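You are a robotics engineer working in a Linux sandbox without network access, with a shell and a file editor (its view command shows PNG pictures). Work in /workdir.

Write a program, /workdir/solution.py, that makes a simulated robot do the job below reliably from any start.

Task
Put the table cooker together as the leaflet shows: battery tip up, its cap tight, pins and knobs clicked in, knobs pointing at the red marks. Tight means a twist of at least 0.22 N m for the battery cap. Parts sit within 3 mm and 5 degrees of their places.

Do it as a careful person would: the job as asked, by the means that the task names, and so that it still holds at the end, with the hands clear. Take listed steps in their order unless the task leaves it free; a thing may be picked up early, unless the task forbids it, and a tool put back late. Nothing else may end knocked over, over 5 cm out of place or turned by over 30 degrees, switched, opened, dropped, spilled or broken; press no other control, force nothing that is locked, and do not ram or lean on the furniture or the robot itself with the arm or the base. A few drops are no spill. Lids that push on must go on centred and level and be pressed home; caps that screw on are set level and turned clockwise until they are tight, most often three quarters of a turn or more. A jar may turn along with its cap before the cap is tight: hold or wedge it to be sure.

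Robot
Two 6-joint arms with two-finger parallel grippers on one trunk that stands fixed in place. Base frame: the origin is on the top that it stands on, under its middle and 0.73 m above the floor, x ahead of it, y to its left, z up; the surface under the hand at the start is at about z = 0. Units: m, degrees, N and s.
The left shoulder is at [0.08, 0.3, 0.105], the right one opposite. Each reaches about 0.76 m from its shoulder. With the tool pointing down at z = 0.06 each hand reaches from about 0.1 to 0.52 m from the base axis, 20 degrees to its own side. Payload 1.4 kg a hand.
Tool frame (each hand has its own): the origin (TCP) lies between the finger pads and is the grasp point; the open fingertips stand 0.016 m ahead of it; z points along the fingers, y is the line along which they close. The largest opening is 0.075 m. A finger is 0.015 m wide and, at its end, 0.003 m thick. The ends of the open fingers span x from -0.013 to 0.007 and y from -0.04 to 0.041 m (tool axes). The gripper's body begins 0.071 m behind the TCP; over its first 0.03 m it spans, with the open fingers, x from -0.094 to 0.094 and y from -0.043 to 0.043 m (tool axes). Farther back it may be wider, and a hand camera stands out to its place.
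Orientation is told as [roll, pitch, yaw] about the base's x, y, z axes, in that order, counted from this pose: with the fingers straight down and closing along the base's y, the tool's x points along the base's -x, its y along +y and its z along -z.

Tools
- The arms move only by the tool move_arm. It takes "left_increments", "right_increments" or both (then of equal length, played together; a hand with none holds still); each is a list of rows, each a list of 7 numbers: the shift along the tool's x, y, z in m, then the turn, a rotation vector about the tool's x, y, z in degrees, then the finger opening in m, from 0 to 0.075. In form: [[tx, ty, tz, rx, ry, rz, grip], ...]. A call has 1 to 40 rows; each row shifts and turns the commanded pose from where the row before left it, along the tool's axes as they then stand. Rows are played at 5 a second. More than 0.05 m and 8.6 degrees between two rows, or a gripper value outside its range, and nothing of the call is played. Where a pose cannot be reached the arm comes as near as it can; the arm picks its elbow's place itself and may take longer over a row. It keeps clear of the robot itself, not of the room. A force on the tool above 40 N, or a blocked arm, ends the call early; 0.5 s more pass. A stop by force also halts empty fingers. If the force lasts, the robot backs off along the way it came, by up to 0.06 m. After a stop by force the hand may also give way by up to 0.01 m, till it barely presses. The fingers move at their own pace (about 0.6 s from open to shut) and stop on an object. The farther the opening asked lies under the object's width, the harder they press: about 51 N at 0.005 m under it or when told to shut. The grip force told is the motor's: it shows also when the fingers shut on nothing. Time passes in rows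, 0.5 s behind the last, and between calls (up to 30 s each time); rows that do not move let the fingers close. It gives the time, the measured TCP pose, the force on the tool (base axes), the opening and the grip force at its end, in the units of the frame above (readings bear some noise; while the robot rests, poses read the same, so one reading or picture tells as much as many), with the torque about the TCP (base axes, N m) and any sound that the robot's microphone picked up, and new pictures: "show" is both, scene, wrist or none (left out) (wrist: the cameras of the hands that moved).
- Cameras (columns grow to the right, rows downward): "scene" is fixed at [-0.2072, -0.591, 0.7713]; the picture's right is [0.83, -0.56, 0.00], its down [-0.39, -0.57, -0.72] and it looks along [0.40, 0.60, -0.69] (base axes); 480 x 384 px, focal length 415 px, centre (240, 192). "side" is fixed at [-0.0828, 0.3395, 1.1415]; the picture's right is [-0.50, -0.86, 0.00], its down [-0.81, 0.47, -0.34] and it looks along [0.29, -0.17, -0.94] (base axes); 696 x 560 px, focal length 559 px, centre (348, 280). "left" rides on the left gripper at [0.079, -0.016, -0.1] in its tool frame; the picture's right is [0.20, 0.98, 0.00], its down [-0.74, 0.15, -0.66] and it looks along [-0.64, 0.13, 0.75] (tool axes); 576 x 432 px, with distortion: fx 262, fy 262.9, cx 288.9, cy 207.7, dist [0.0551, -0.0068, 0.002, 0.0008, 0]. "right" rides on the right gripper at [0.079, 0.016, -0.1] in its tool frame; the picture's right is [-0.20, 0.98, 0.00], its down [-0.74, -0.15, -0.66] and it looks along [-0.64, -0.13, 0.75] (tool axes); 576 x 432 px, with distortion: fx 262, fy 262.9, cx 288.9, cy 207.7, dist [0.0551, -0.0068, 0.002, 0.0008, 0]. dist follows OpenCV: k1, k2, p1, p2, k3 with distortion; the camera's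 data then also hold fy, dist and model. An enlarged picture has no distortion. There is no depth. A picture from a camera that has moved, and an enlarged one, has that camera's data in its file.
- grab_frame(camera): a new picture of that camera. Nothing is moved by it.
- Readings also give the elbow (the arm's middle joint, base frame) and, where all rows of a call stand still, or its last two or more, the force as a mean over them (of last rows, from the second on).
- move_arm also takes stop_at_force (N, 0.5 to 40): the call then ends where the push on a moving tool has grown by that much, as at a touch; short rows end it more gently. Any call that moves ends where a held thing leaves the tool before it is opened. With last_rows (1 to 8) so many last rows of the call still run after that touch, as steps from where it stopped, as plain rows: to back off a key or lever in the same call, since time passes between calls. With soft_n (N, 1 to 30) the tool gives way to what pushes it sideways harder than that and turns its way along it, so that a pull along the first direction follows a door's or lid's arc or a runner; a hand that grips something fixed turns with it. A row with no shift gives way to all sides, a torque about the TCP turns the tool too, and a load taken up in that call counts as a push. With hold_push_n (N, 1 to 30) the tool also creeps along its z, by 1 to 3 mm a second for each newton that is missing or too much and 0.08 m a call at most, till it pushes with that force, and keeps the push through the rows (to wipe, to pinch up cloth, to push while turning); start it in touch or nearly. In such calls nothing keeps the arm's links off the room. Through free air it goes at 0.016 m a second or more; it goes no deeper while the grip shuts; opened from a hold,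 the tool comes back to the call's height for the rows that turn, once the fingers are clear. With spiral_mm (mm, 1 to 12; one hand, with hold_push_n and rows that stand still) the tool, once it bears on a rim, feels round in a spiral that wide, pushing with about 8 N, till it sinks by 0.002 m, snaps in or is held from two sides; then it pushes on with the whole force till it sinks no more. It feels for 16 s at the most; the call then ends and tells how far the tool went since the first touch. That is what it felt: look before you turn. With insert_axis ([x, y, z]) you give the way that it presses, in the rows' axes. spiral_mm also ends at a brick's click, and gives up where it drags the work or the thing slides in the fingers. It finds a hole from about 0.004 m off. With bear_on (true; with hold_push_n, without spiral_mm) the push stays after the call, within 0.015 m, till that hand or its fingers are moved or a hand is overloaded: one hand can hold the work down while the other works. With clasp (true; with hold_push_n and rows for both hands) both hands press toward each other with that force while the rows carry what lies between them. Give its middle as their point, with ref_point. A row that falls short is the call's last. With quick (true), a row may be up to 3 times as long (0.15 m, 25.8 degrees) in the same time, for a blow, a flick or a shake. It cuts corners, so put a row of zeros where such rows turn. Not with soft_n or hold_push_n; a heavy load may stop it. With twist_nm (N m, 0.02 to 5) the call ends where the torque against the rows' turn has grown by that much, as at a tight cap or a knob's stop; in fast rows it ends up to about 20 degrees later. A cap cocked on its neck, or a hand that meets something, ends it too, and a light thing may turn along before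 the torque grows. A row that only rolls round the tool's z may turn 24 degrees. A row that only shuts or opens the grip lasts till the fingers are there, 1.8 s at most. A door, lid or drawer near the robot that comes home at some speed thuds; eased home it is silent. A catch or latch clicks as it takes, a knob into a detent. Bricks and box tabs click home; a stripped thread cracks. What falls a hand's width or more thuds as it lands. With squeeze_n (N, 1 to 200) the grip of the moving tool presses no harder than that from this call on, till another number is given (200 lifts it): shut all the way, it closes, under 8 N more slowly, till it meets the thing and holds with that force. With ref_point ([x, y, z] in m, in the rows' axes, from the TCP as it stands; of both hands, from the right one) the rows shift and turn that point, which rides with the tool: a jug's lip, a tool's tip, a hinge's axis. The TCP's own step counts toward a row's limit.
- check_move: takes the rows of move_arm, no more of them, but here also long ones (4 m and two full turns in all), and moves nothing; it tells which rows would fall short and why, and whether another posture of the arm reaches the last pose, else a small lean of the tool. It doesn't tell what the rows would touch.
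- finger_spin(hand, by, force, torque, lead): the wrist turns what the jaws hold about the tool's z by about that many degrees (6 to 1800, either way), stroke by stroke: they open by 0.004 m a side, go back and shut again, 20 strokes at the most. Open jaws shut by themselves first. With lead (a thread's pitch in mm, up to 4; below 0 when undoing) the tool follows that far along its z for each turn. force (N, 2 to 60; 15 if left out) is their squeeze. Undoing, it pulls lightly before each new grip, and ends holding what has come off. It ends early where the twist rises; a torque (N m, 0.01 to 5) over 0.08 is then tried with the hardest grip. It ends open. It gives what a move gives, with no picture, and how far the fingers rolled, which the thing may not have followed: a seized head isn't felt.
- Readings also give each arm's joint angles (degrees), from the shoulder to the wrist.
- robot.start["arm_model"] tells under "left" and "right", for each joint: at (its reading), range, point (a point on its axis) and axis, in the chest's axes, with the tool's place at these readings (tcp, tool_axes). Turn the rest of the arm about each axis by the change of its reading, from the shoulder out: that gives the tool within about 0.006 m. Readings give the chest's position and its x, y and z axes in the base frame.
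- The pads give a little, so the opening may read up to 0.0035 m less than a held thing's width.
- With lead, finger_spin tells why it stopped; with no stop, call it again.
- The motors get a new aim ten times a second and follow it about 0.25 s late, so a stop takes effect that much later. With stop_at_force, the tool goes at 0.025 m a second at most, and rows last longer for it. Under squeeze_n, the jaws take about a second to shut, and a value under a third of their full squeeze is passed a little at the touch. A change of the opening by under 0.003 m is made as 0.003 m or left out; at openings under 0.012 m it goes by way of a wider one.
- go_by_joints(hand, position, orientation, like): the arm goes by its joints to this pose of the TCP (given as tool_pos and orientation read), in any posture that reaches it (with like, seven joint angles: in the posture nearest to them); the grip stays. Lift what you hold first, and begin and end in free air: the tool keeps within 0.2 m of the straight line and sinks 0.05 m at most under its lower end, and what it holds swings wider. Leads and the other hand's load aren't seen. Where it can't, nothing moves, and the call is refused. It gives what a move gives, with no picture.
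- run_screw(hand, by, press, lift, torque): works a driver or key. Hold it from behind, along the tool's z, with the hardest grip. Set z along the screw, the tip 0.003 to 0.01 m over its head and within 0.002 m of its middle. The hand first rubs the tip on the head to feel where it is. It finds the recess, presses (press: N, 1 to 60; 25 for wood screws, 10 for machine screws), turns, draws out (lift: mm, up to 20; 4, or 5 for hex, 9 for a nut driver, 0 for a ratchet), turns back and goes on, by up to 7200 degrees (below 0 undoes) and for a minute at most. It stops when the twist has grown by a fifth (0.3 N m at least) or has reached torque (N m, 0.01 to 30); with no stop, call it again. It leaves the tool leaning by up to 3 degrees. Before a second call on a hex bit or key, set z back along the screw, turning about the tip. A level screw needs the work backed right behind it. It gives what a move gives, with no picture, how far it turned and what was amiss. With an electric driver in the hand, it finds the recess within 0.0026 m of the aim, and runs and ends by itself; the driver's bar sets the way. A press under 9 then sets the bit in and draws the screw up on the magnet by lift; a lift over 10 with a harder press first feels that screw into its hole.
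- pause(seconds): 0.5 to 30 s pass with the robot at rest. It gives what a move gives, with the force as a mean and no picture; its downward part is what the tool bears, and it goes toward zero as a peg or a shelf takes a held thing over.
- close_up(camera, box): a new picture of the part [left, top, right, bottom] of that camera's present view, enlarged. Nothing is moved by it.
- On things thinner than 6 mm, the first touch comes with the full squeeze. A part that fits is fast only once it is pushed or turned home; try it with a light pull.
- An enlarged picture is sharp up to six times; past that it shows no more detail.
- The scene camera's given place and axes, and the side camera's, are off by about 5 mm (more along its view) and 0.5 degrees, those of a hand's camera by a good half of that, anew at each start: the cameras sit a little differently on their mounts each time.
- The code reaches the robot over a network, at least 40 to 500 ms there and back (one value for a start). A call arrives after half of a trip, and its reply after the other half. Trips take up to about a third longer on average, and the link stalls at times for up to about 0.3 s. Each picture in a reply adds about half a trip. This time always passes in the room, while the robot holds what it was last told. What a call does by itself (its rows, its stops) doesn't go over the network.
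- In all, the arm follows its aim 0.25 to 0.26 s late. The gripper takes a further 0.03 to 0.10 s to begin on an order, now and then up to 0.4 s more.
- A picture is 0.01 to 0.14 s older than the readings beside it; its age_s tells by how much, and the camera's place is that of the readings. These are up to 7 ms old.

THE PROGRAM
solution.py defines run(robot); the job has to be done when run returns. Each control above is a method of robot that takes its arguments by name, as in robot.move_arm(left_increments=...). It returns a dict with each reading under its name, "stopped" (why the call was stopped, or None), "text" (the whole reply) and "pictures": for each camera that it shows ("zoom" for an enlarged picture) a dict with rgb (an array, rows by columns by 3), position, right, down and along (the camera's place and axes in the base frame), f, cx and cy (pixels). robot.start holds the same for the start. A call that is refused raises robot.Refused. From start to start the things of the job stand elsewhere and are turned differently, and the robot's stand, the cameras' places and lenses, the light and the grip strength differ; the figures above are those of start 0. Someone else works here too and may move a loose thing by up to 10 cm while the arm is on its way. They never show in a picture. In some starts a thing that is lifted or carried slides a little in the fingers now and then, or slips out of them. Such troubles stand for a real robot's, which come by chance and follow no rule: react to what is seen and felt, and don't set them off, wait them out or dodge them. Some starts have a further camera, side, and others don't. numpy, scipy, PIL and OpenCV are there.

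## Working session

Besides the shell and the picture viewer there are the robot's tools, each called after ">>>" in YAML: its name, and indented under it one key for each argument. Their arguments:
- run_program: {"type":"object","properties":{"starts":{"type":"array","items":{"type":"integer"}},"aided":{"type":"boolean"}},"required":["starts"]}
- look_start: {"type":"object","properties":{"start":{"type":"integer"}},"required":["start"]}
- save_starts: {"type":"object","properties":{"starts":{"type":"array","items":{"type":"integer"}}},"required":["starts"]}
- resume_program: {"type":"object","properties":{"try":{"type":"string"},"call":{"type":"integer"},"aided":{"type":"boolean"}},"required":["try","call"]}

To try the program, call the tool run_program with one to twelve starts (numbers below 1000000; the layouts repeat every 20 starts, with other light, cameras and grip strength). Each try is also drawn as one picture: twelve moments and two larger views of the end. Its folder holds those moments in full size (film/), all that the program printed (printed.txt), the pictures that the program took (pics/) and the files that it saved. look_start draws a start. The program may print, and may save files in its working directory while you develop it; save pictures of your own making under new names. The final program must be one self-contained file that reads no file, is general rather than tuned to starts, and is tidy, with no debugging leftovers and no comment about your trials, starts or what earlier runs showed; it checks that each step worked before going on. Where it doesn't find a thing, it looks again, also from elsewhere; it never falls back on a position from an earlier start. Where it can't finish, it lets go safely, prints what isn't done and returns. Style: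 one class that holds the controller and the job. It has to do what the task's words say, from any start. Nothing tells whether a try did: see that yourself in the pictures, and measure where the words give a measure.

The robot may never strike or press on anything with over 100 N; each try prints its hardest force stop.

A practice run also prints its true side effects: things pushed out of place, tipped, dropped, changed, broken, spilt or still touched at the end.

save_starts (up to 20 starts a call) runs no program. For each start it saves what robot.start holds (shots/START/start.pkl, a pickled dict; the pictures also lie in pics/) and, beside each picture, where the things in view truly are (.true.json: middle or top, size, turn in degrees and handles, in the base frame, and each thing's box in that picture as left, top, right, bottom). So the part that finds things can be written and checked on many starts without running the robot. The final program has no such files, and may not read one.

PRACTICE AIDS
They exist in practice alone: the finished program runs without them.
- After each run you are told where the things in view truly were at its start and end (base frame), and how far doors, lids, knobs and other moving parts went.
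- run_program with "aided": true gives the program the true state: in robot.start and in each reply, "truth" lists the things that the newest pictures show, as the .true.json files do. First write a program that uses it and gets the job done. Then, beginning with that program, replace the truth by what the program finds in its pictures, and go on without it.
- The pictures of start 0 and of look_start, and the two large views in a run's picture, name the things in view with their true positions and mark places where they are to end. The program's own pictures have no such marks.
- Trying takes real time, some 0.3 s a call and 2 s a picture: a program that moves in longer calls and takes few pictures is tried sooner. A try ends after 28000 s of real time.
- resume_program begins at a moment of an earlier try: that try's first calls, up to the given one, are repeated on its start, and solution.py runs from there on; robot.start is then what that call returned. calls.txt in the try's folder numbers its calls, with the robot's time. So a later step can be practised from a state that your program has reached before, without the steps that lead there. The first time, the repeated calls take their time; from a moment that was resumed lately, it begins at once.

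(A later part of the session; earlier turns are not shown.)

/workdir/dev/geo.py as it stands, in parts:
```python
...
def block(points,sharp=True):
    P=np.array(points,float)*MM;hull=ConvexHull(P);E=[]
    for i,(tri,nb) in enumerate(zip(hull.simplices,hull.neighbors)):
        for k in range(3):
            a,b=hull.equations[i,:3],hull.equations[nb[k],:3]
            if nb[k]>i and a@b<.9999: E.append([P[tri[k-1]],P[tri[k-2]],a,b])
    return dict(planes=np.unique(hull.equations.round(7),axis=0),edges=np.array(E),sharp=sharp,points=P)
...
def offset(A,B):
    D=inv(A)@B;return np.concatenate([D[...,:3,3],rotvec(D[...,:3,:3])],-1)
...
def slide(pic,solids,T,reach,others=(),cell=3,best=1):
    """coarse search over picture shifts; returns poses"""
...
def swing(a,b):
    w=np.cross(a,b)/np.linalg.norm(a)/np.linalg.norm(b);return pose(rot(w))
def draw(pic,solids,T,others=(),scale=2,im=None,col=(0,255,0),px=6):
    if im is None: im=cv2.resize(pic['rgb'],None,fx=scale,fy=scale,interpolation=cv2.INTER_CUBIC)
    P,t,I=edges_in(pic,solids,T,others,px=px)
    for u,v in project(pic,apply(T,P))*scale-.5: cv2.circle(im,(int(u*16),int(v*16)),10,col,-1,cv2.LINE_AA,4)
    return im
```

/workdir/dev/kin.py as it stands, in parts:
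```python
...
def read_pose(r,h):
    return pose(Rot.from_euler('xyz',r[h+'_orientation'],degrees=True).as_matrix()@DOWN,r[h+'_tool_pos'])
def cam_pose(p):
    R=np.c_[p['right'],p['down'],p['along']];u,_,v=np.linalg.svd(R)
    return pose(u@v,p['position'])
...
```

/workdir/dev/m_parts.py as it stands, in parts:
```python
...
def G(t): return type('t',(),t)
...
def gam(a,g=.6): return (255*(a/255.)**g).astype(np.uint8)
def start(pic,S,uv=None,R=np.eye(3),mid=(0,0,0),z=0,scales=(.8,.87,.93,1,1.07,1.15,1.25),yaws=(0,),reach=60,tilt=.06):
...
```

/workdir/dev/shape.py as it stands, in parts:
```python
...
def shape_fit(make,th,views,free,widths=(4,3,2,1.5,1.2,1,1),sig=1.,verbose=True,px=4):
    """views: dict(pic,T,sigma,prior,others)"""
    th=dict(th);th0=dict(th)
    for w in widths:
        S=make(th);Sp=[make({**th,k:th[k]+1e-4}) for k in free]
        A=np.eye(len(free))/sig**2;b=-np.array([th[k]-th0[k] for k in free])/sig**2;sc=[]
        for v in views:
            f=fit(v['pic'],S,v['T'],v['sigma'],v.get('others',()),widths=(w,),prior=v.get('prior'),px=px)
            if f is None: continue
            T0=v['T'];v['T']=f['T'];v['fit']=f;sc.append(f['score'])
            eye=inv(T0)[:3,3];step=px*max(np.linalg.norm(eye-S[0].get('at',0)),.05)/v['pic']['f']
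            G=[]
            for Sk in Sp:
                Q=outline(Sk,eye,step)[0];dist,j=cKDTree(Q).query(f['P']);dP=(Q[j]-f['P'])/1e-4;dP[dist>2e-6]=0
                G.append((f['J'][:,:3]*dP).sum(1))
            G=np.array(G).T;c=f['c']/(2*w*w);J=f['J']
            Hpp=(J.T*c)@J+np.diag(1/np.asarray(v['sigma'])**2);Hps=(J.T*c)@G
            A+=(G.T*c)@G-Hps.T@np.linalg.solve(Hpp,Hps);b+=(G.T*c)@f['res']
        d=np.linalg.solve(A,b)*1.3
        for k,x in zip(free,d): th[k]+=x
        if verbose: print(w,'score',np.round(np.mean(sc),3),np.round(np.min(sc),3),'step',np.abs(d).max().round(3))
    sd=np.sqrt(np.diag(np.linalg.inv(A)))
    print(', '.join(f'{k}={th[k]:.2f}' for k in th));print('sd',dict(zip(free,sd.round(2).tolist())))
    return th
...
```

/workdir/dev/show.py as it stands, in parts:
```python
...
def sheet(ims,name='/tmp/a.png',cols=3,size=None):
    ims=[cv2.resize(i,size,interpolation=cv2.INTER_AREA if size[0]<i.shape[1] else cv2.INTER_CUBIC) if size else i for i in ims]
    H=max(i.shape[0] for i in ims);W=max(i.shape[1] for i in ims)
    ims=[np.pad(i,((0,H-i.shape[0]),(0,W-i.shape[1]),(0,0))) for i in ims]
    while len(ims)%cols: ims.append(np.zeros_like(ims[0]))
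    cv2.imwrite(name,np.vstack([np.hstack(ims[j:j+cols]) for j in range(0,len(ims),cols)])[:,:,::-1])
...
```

View /tmp/a.png

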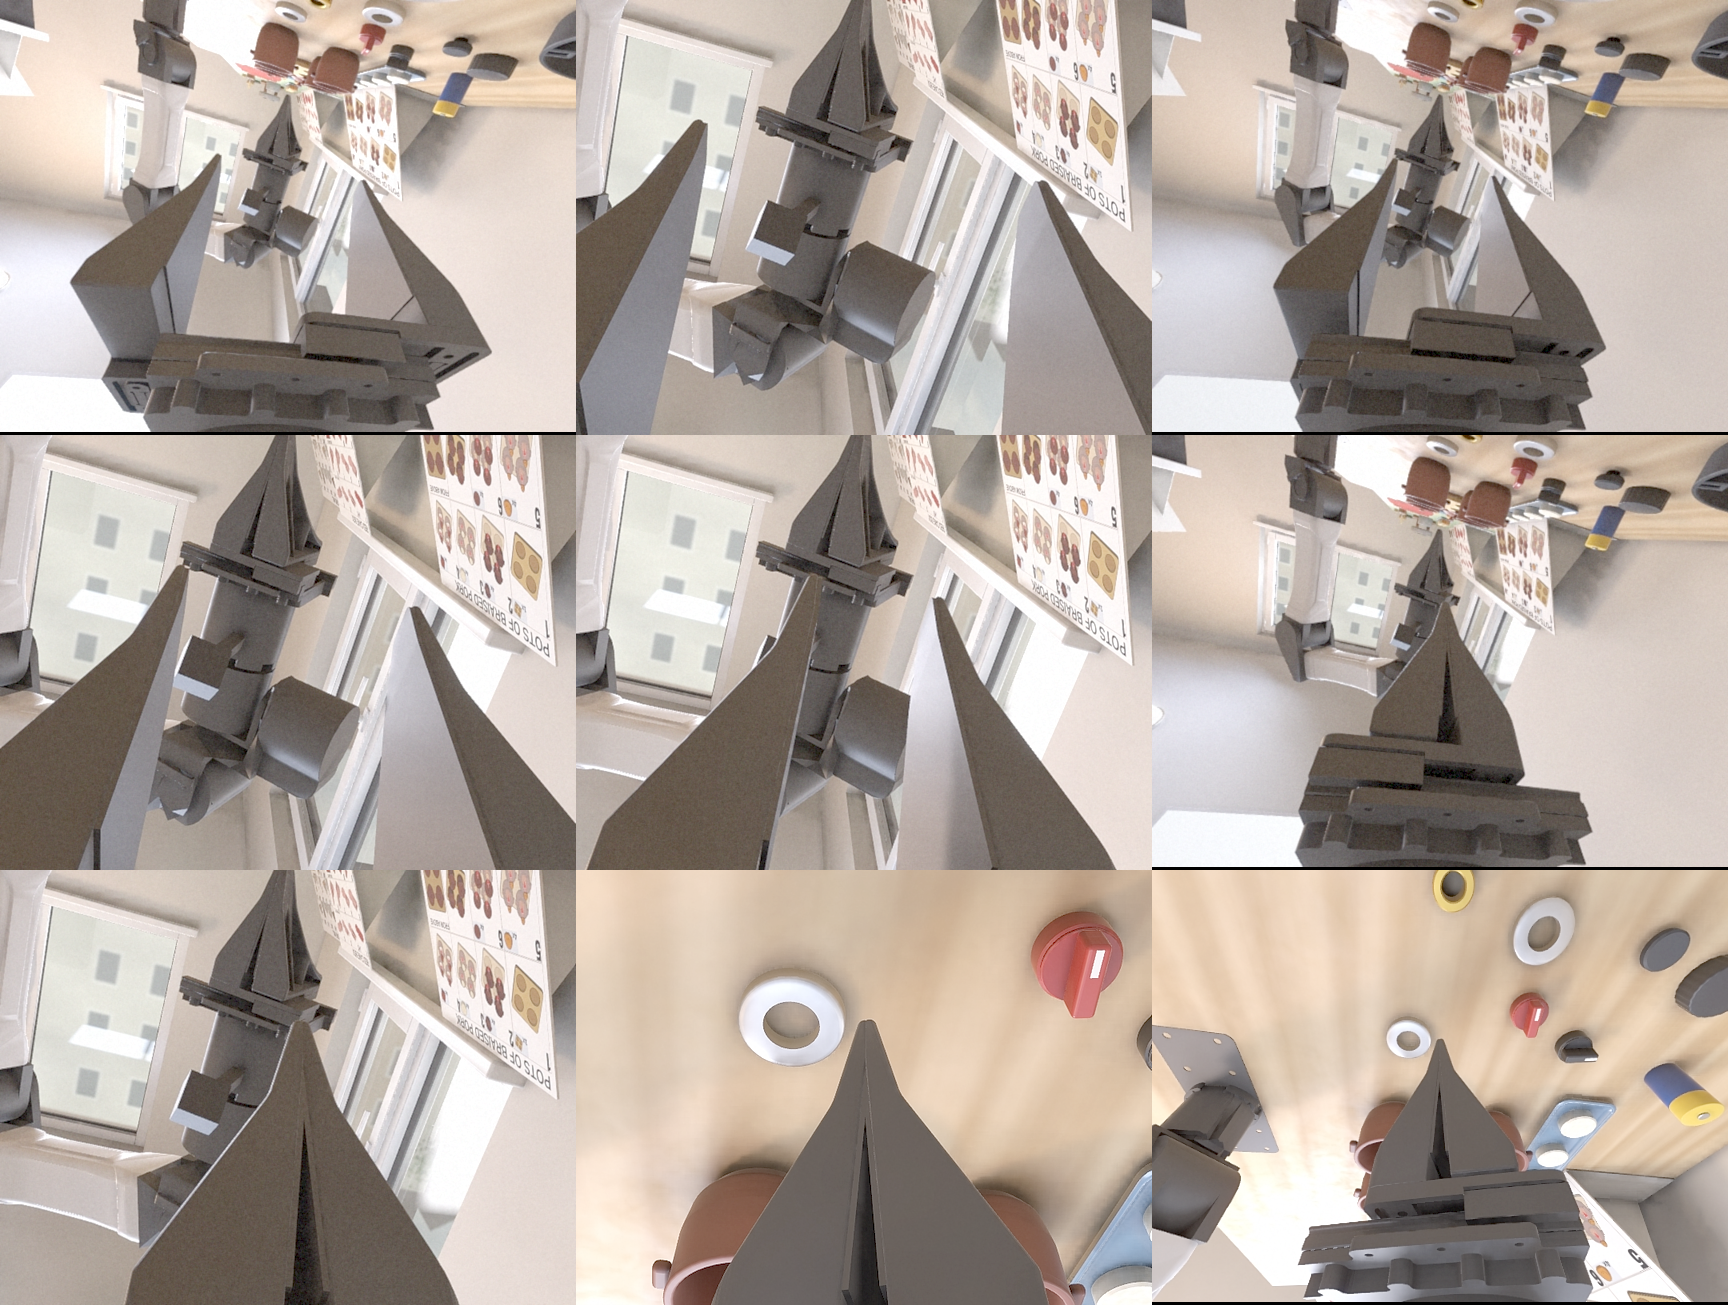

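```bash
cd /workdir/dev; sed -i 's/S=make(th);Sp=\[make({\*\*th,k:th\[k\]+1e-4}) for k in free\]/cache={}/; s/            f=fit(v\[.pic.\],S,v/            key=v.get("key")\n            if key not in cache: cache[key]=[make(t) if key is None else make(t,key) for t in [th]+[{**th,k:th[k]+1e-4} for k in free]]\n            S,*Sp=cache[key]\n            f=fit(v["pic"],S,v/' shape.py; cat > f4.py <<'EOF'
from m_parts import *;from show import *
np.set_printoptions(precision=2,suppress=True,linewidth=200)
th=dict(z0=16,f0=6.5,b0=-5.5,t0=2.3,z1=-6,f1=6.5,b1=-26,i1=.5,t1=6.5,z2=-52,f2=6.5,b2=-78,i2=2,t2=21,j1=.5,j2=2)
def fingers(t,o):
    g=G(t);L=[[(g.f0,0,g.z0),(g.f0,g.t0,g.z0),(g.b0,0,g.z0),(g.b0,g.t0,g.z0)],[(g.f1,g.i1,g.z1),(g.f1,g.t1,g.z1),(g.b1,g.j1,g.z1),(g.b1,g.t1*.8,g.z1)],[(g.f2,g.i2,g.z2),(g.f2,g.t2,g.z2),(g.b2,g.j2,g.z2),(g.b2,g.t2*.8,g.z2)]]
    S=[]
    for s in(1,-1):
        for k in(0,1):
            b=block((np.array(L[k]+L[k+1])+[0,o/2,0])*[1,s,1],sharp=False);E=b['edges'];z=E[:,:2,2]*1e3
            b['edges']=E[(abs(z[:,0]-z[:,1])>1)|(z[:,0]>g.z0-1)];S.append(b)
    return S
V=[]
def add(p,r,h):
    T=inv(cam_pose(p))@read_pose(r,h);o=round(r[h+'_opening']*1e3,0);S=fingers(th,o)
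    T1=T
    for sc,a,b in slide(p,S,T,int(.03*p['f']),cell=2): T1=swing(a,b)@T
    V.append(dict(pic=p,T=T1,prior=T,sigma=[.003]*3+[.005]*3,key=o,h=h))
for l in pickle.load(open('../runs/006_start13/log.pkl','rb')):
    if l['tag']=='own': add(l['pic'],l['r'],l['h'])
for s in range(20):
    r=pickle.load(open(f'../shots/{s}/start.pkl','rb'))
    for h in BASE: add(r['pictures'][h],r,h)
free=[k for k in th if k not in('z0',)]
th=shape_fit(fingers,th,V,free,widths=(5,4,3,3,2,2,2,1.5,1.5,1.2,1,1,1),sig=1.5,verbose=False)
O=np.array([offset(v['prior'],v['T'])*[1e3,1e3,1e3,57,57,57] for v in V]);print(O[:16]);print(O[16:].mean(0),O[16:].std(0));print(np.array([v['fit']['score'] for v in V]))
sheet([draw({**v['pic'],'rgb':gam(v['pic']['rgb'])},fingers(th,v['key']),v['T'],scale=1.1,px=7) for v in [V[i] for i in(1,3,5,7,9,13,16,17,18)]],'/tmp/a.png',3)
EOF
time python f4.py
```

```text
z0=16.00, f0=5.60, b0=-7.04, t0=2.54, z1=-10.85, f1=6.02, b1=-28.34, i1=-0.30, t1=7.11, z2=-55.49, f2=5.74, b2=-72.23, i2=2.49, t2=25.87, j1=0.38, j2=3.94
sd {'f0': 0.35, 'b0': 0.37, 't0': 0.05, 'z1': 0.22, 'f1': 0.35, 'b1': 0.45, 'i1': 0.05, 't1': 0.07, 'z2': 1.07, 'f2': 0.38, 'b2': 1.07, 'i2': 0.09, 't2': 0.46, 'j1': 0.06, 'j2': 0.13}
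[[-0.67  0.47  2.36  0.03 -0.01  0.02]
 [-0.65  0.4   2.63  0.04  0.01 -0.06]
 [-0.22  0.39  2.23  0.02  0.02  0.08]
 [-0.12  0.25  2.45  0.01 -0.06 -0.02]
 [ 0.41  0.71  0.65 -0.06 -0.06  0.02]
 [ 0.34  0.68  0.89 -0.04 -0.15  0.05]
 [-2.14  0.05  2.27  0.01 -0.17 -0.02]
 [-4.85 -0.48  6.02 -0.04 -0.53 -0.3 ]
 [ 0.39  2.46  2.09 -0.04  0.01 -0.09]
 [ 0.49  2.45  2.67 -0.01  0.26 -0.06]
 [ 0.13  2.35  2.43 -0.05  0.03 -0.1 ]
 [ 0.37  2.4   2.56 -0.13  0.2  -0.04]
 [ 0.53  2.13  1.72 -0.06  0.1  -0.07]
 [ 2.14  1.47 -0.75  0.2   0.32 -0.4 ]
 [-0.12  2.1   0.    0.08 -0.05  0.32]
 [-3.05  2.91  4.56  0.03 -0.12  0.02]]
[ 0.15 -0.37 -0.94  0.01 -0.01  0.02] [2.18 2.48 2.74 0.15 0.09 0.09]
[0.85 0.91 0.85 0.9  0.76 0.88 0.69 0.79 0.85 0.89 0.81 0.86 0.74 0.76 0.69 0.79 0.8  0.86 0.8  0.86 0.85 0.83 0.83 0.86 0.83 0.83 0.84 0.85 0.84 0.8  0.81 0.87 0.87 0.82 0.86 0.87 0.86 0.85 0.86
 0.86 0.82 0.88 0.84 0.83 0.83 0.84 0.85 0.85 0.8  0.84 0.81 0.85 0.83 0.88 0.86 0.85]
real	0m10.618s
user	0m9.935s
sys	0m0.576s
```

View /tmp/a.png

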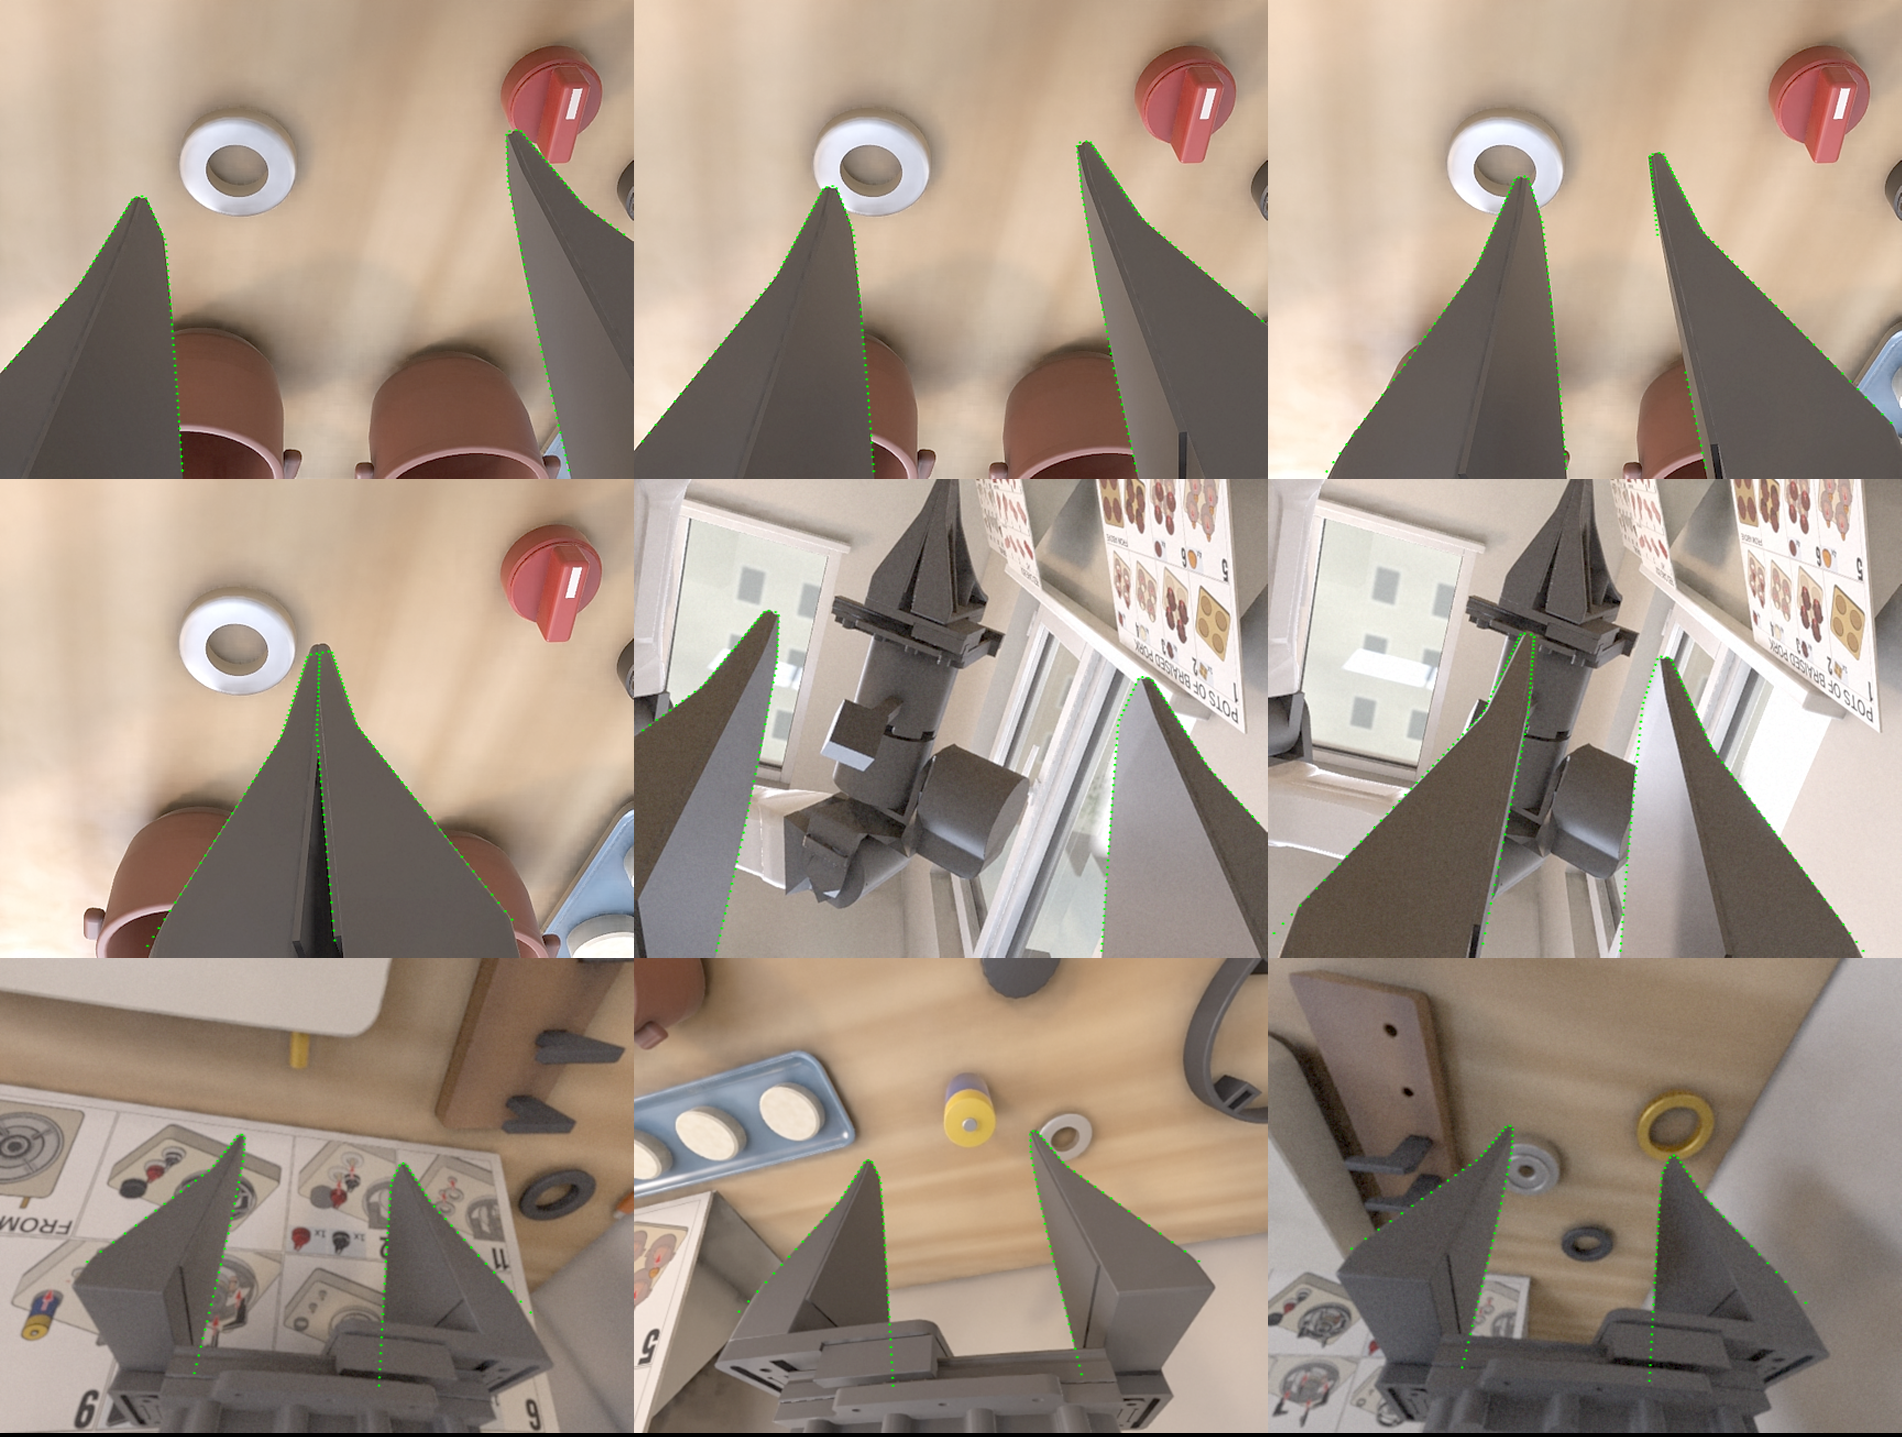

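```bash
cd /workdir
cd dev; python -c "
from show import *;import pickle
r=pickle.load(open('../shots/0/start.pkl','rb'));P=r['pictures']
ims=[cv2.resize(P['scene']['rgb'],None,fx=2,fy=2,interpolation=cv2.INTER_CUBIC),cv2.resize(P['side']['rgb'][:384,:480],None,fx=2,fy=2,interpolation=cv2.INTER_CUBIC)]
for s in (13,3):
  P=pickle.load(open(f'../shots/{s}/start.pkl','rb'))['pictures'];ims.append(cv2.resize(P['scene']['rgb'],None,fx=2,fy=2,interpolation=cv2.INTER_CUBIC))
sheet(ims,'/tmp/a.png',2)"
```

```text
(no output)
```

View /tmp/a.png

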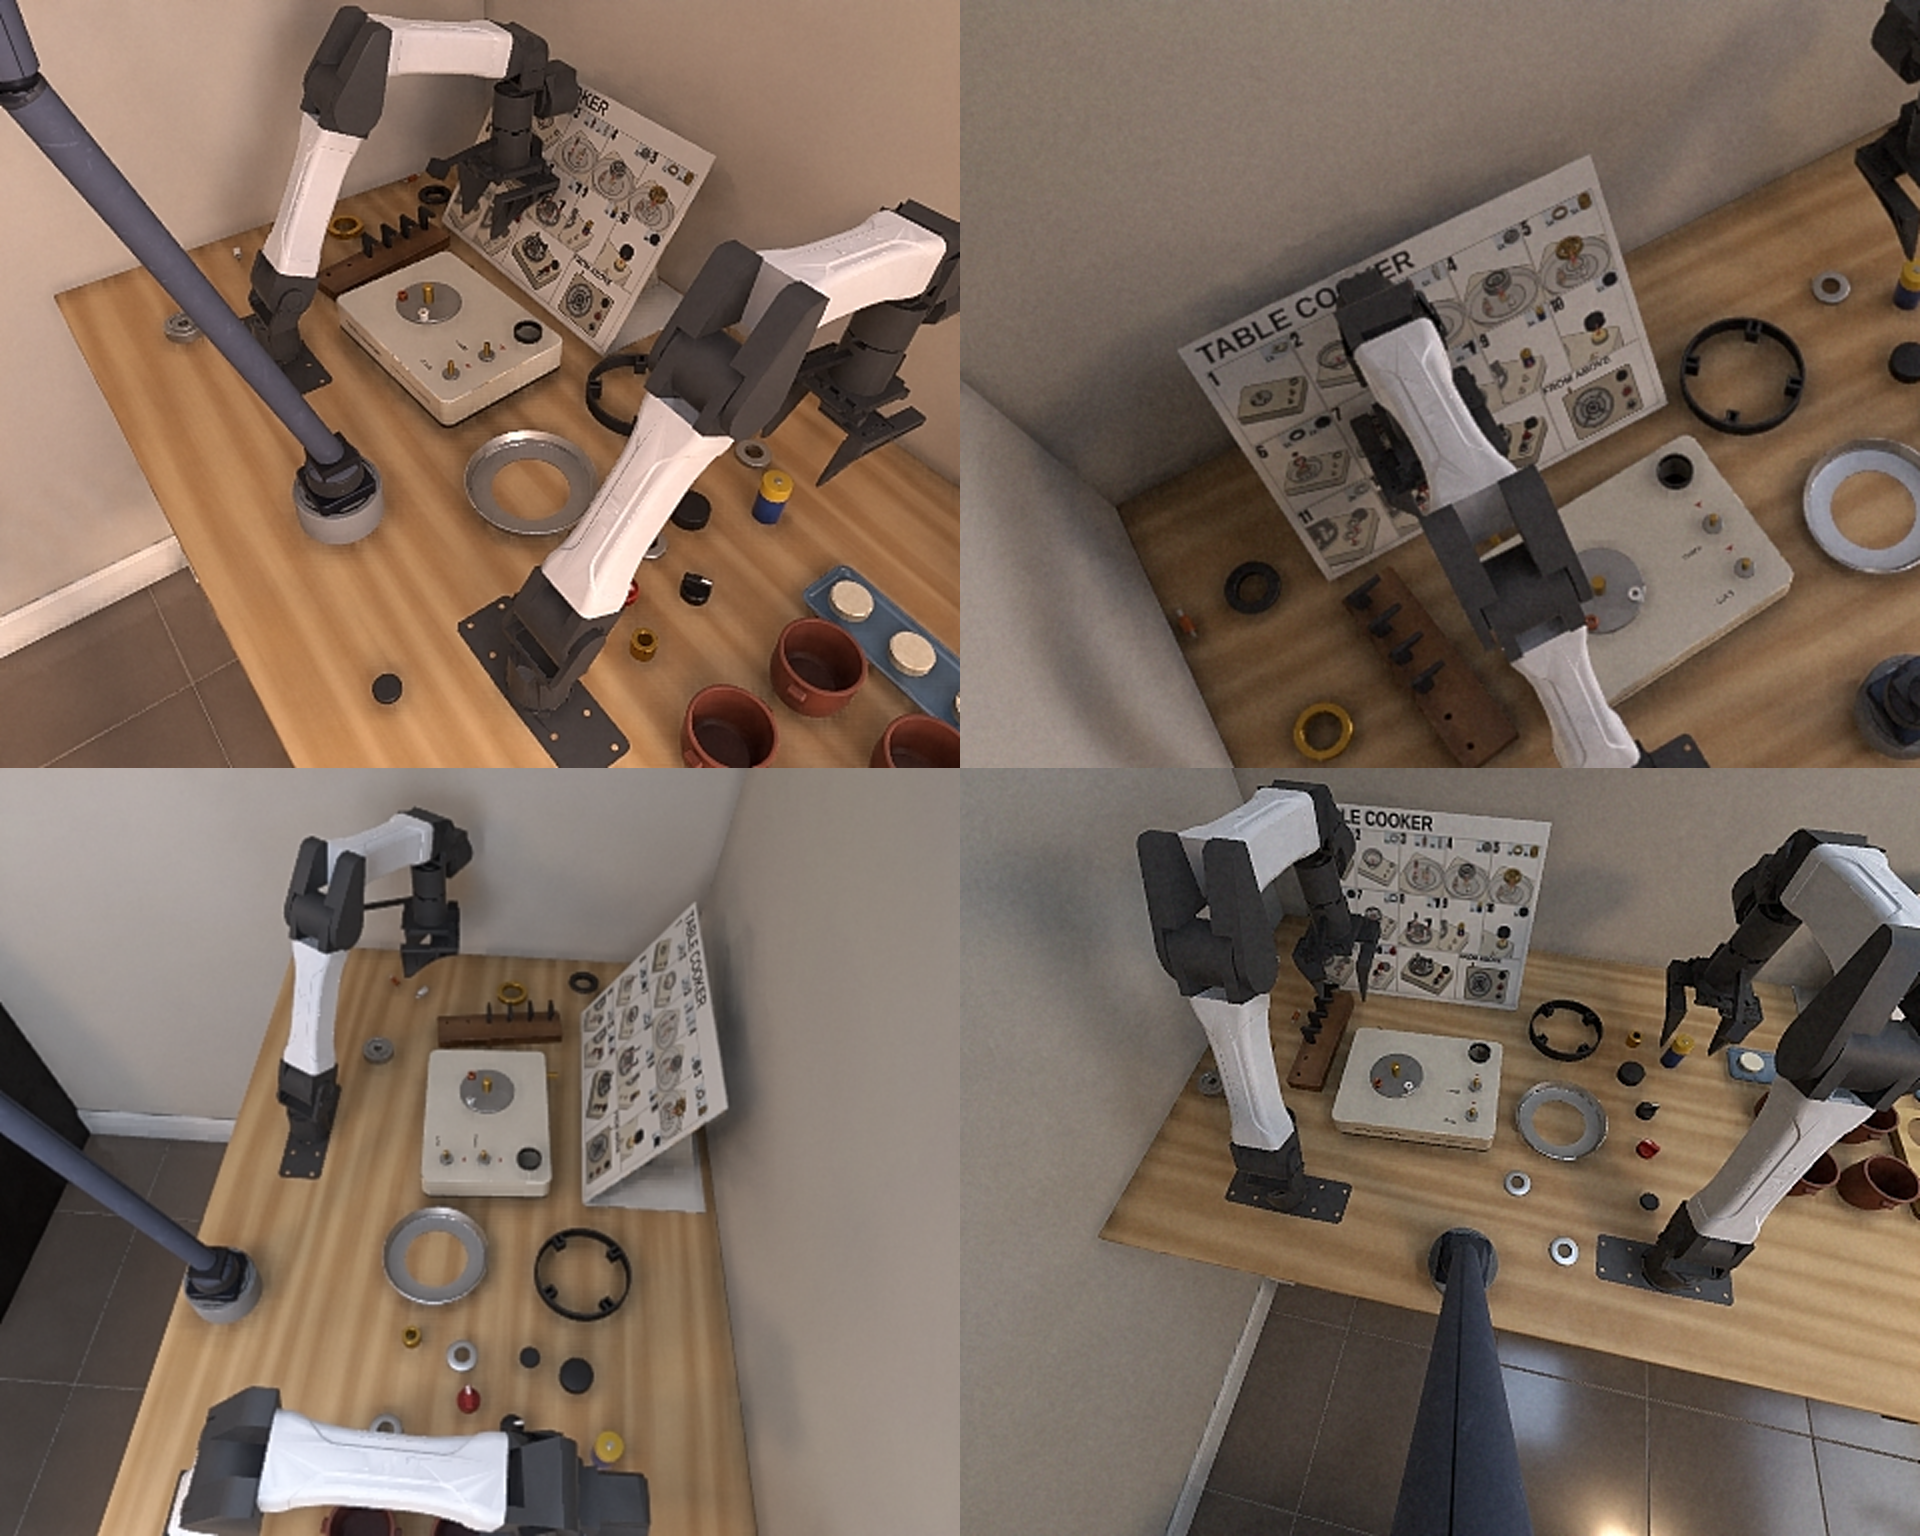

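```bash
cd /workdir; ls -la . dev runs; wc -l dev/*.py
```

```text
.:
total 40
drwxr-xr-x  7 agent agent 4096 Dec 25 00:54 .
drwxr-xr-x 22 root  root  4096 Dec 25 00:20 ..
drwxr-xr-x  3 agent agent 4096 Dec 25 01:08 dev
drwxr-xr-x  2 agent agent 4096 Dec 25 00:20 pics
drwxr-xr-x 15 agent agent 4096 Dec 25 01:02 runs
drwxr-xr-x 22 agent agent 4096 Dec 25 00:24 shots
-rw-r--r--  1 agent agent 1307 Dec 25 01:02 solution.py
drwxr-xr-x  3 agent agent 4096 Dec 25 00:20 start0

dev:
total 302144
drwxr-xr-x 3 agent agent      4096 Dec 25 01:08 .
drwxr-xr-x 7 agent agent      4096 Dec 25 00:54 ..
-rw-r--r-- 1 agent agent 309314872 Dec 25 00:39 V16.pkl
drwxr-xr-x 2 agent agent      4096 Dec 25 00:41 __pycache__
-rw-r--r-- 1 agent agent       693 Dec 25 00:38 cal1.py
-rw-r--r-- 1 agent agent      1971 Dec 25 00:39 cal2.py
-rw-r--r-- 1 agent agent      2609 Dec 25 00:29 ex.py
-rw-r--r-- 1 agent agent      1373 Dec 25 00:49 f1.py
-rw-r--r-- 1 agent agent      1466 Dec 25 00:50 f2.py
-rw-r--r-- 1 agent agent       917 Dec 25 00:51 f3.py
-rw-r--r-- 1 agent agent      1668 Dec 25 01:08 f4.py
-rw-r--r-- 1 agent agent      8905 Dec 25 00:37 geo.py
-rw-r--r-- 1 agent agent      3361 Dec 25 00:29 kin.py
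-rw-r--r-- 1 agent agent       954 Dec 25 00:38 m_cooker.py
-rw-r--r-- 1 agent agent      5138 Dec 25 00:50 m_parts.py
-rw-r--r-- 1 agent agent      2180 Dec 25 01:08 shape.py
-rw-r--r-- 1 agent agent      1407 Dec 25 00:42 show.py

runs:
total 60
drwxr-xr-x 15 agent agent 4096 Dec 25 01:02 .
drwxr-xr-x  7 agent agent 4096 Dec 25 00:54 ..
drwxr-xr-x  4 agent agent 4096 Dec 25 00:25 002_start3
drwxr-xr-x  4 agent agent 4096 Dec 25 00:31 003_start16
drwxr-xr-x  4 agent agent 4096 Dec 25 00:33 004_start2
drwxr-xr-x  4 agent agent 4096 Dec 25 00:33 004_start3
drwxr-xr-x  4 agent agent 4096 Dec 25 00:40 005_start16
drwxr-xr-x  4 agent agent 4096 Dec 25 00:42 006_start13
drwxr-xr-x  4 agent agent 4096 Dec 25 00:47 007_start2
drwxr-xr-x  4 agent agent 4096 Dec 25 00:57 008_start16
drwxr-xr-x  4 agent agent 4096 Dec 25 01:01 009_start16
drwxr-xr-x  4 agent agent 4096 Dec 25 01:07 010_start13
drwxr-xr-x  4 agent agent 4096 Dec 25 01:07 010_start16
drwxr-xr-x  4 agent agent 4096 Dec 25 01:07 010_start2
drwxr-xr-x  4 agent agent 4096 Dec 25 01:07 010_start8
   13 dev/cal1.py
   26 dev/cal2.py
   52 dev/ex.py
   19 dev/f1.py
   15 dev/f2.py
    8 dev/f3.py
   26 dev/f4.py
  142 dev/geo.py
   68 dev/kin.py
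   12 dev/m_cooker.py
   84 dev/m_parts.py
   38 dev/shape.py
   18 dev/show.py
  521 total
```

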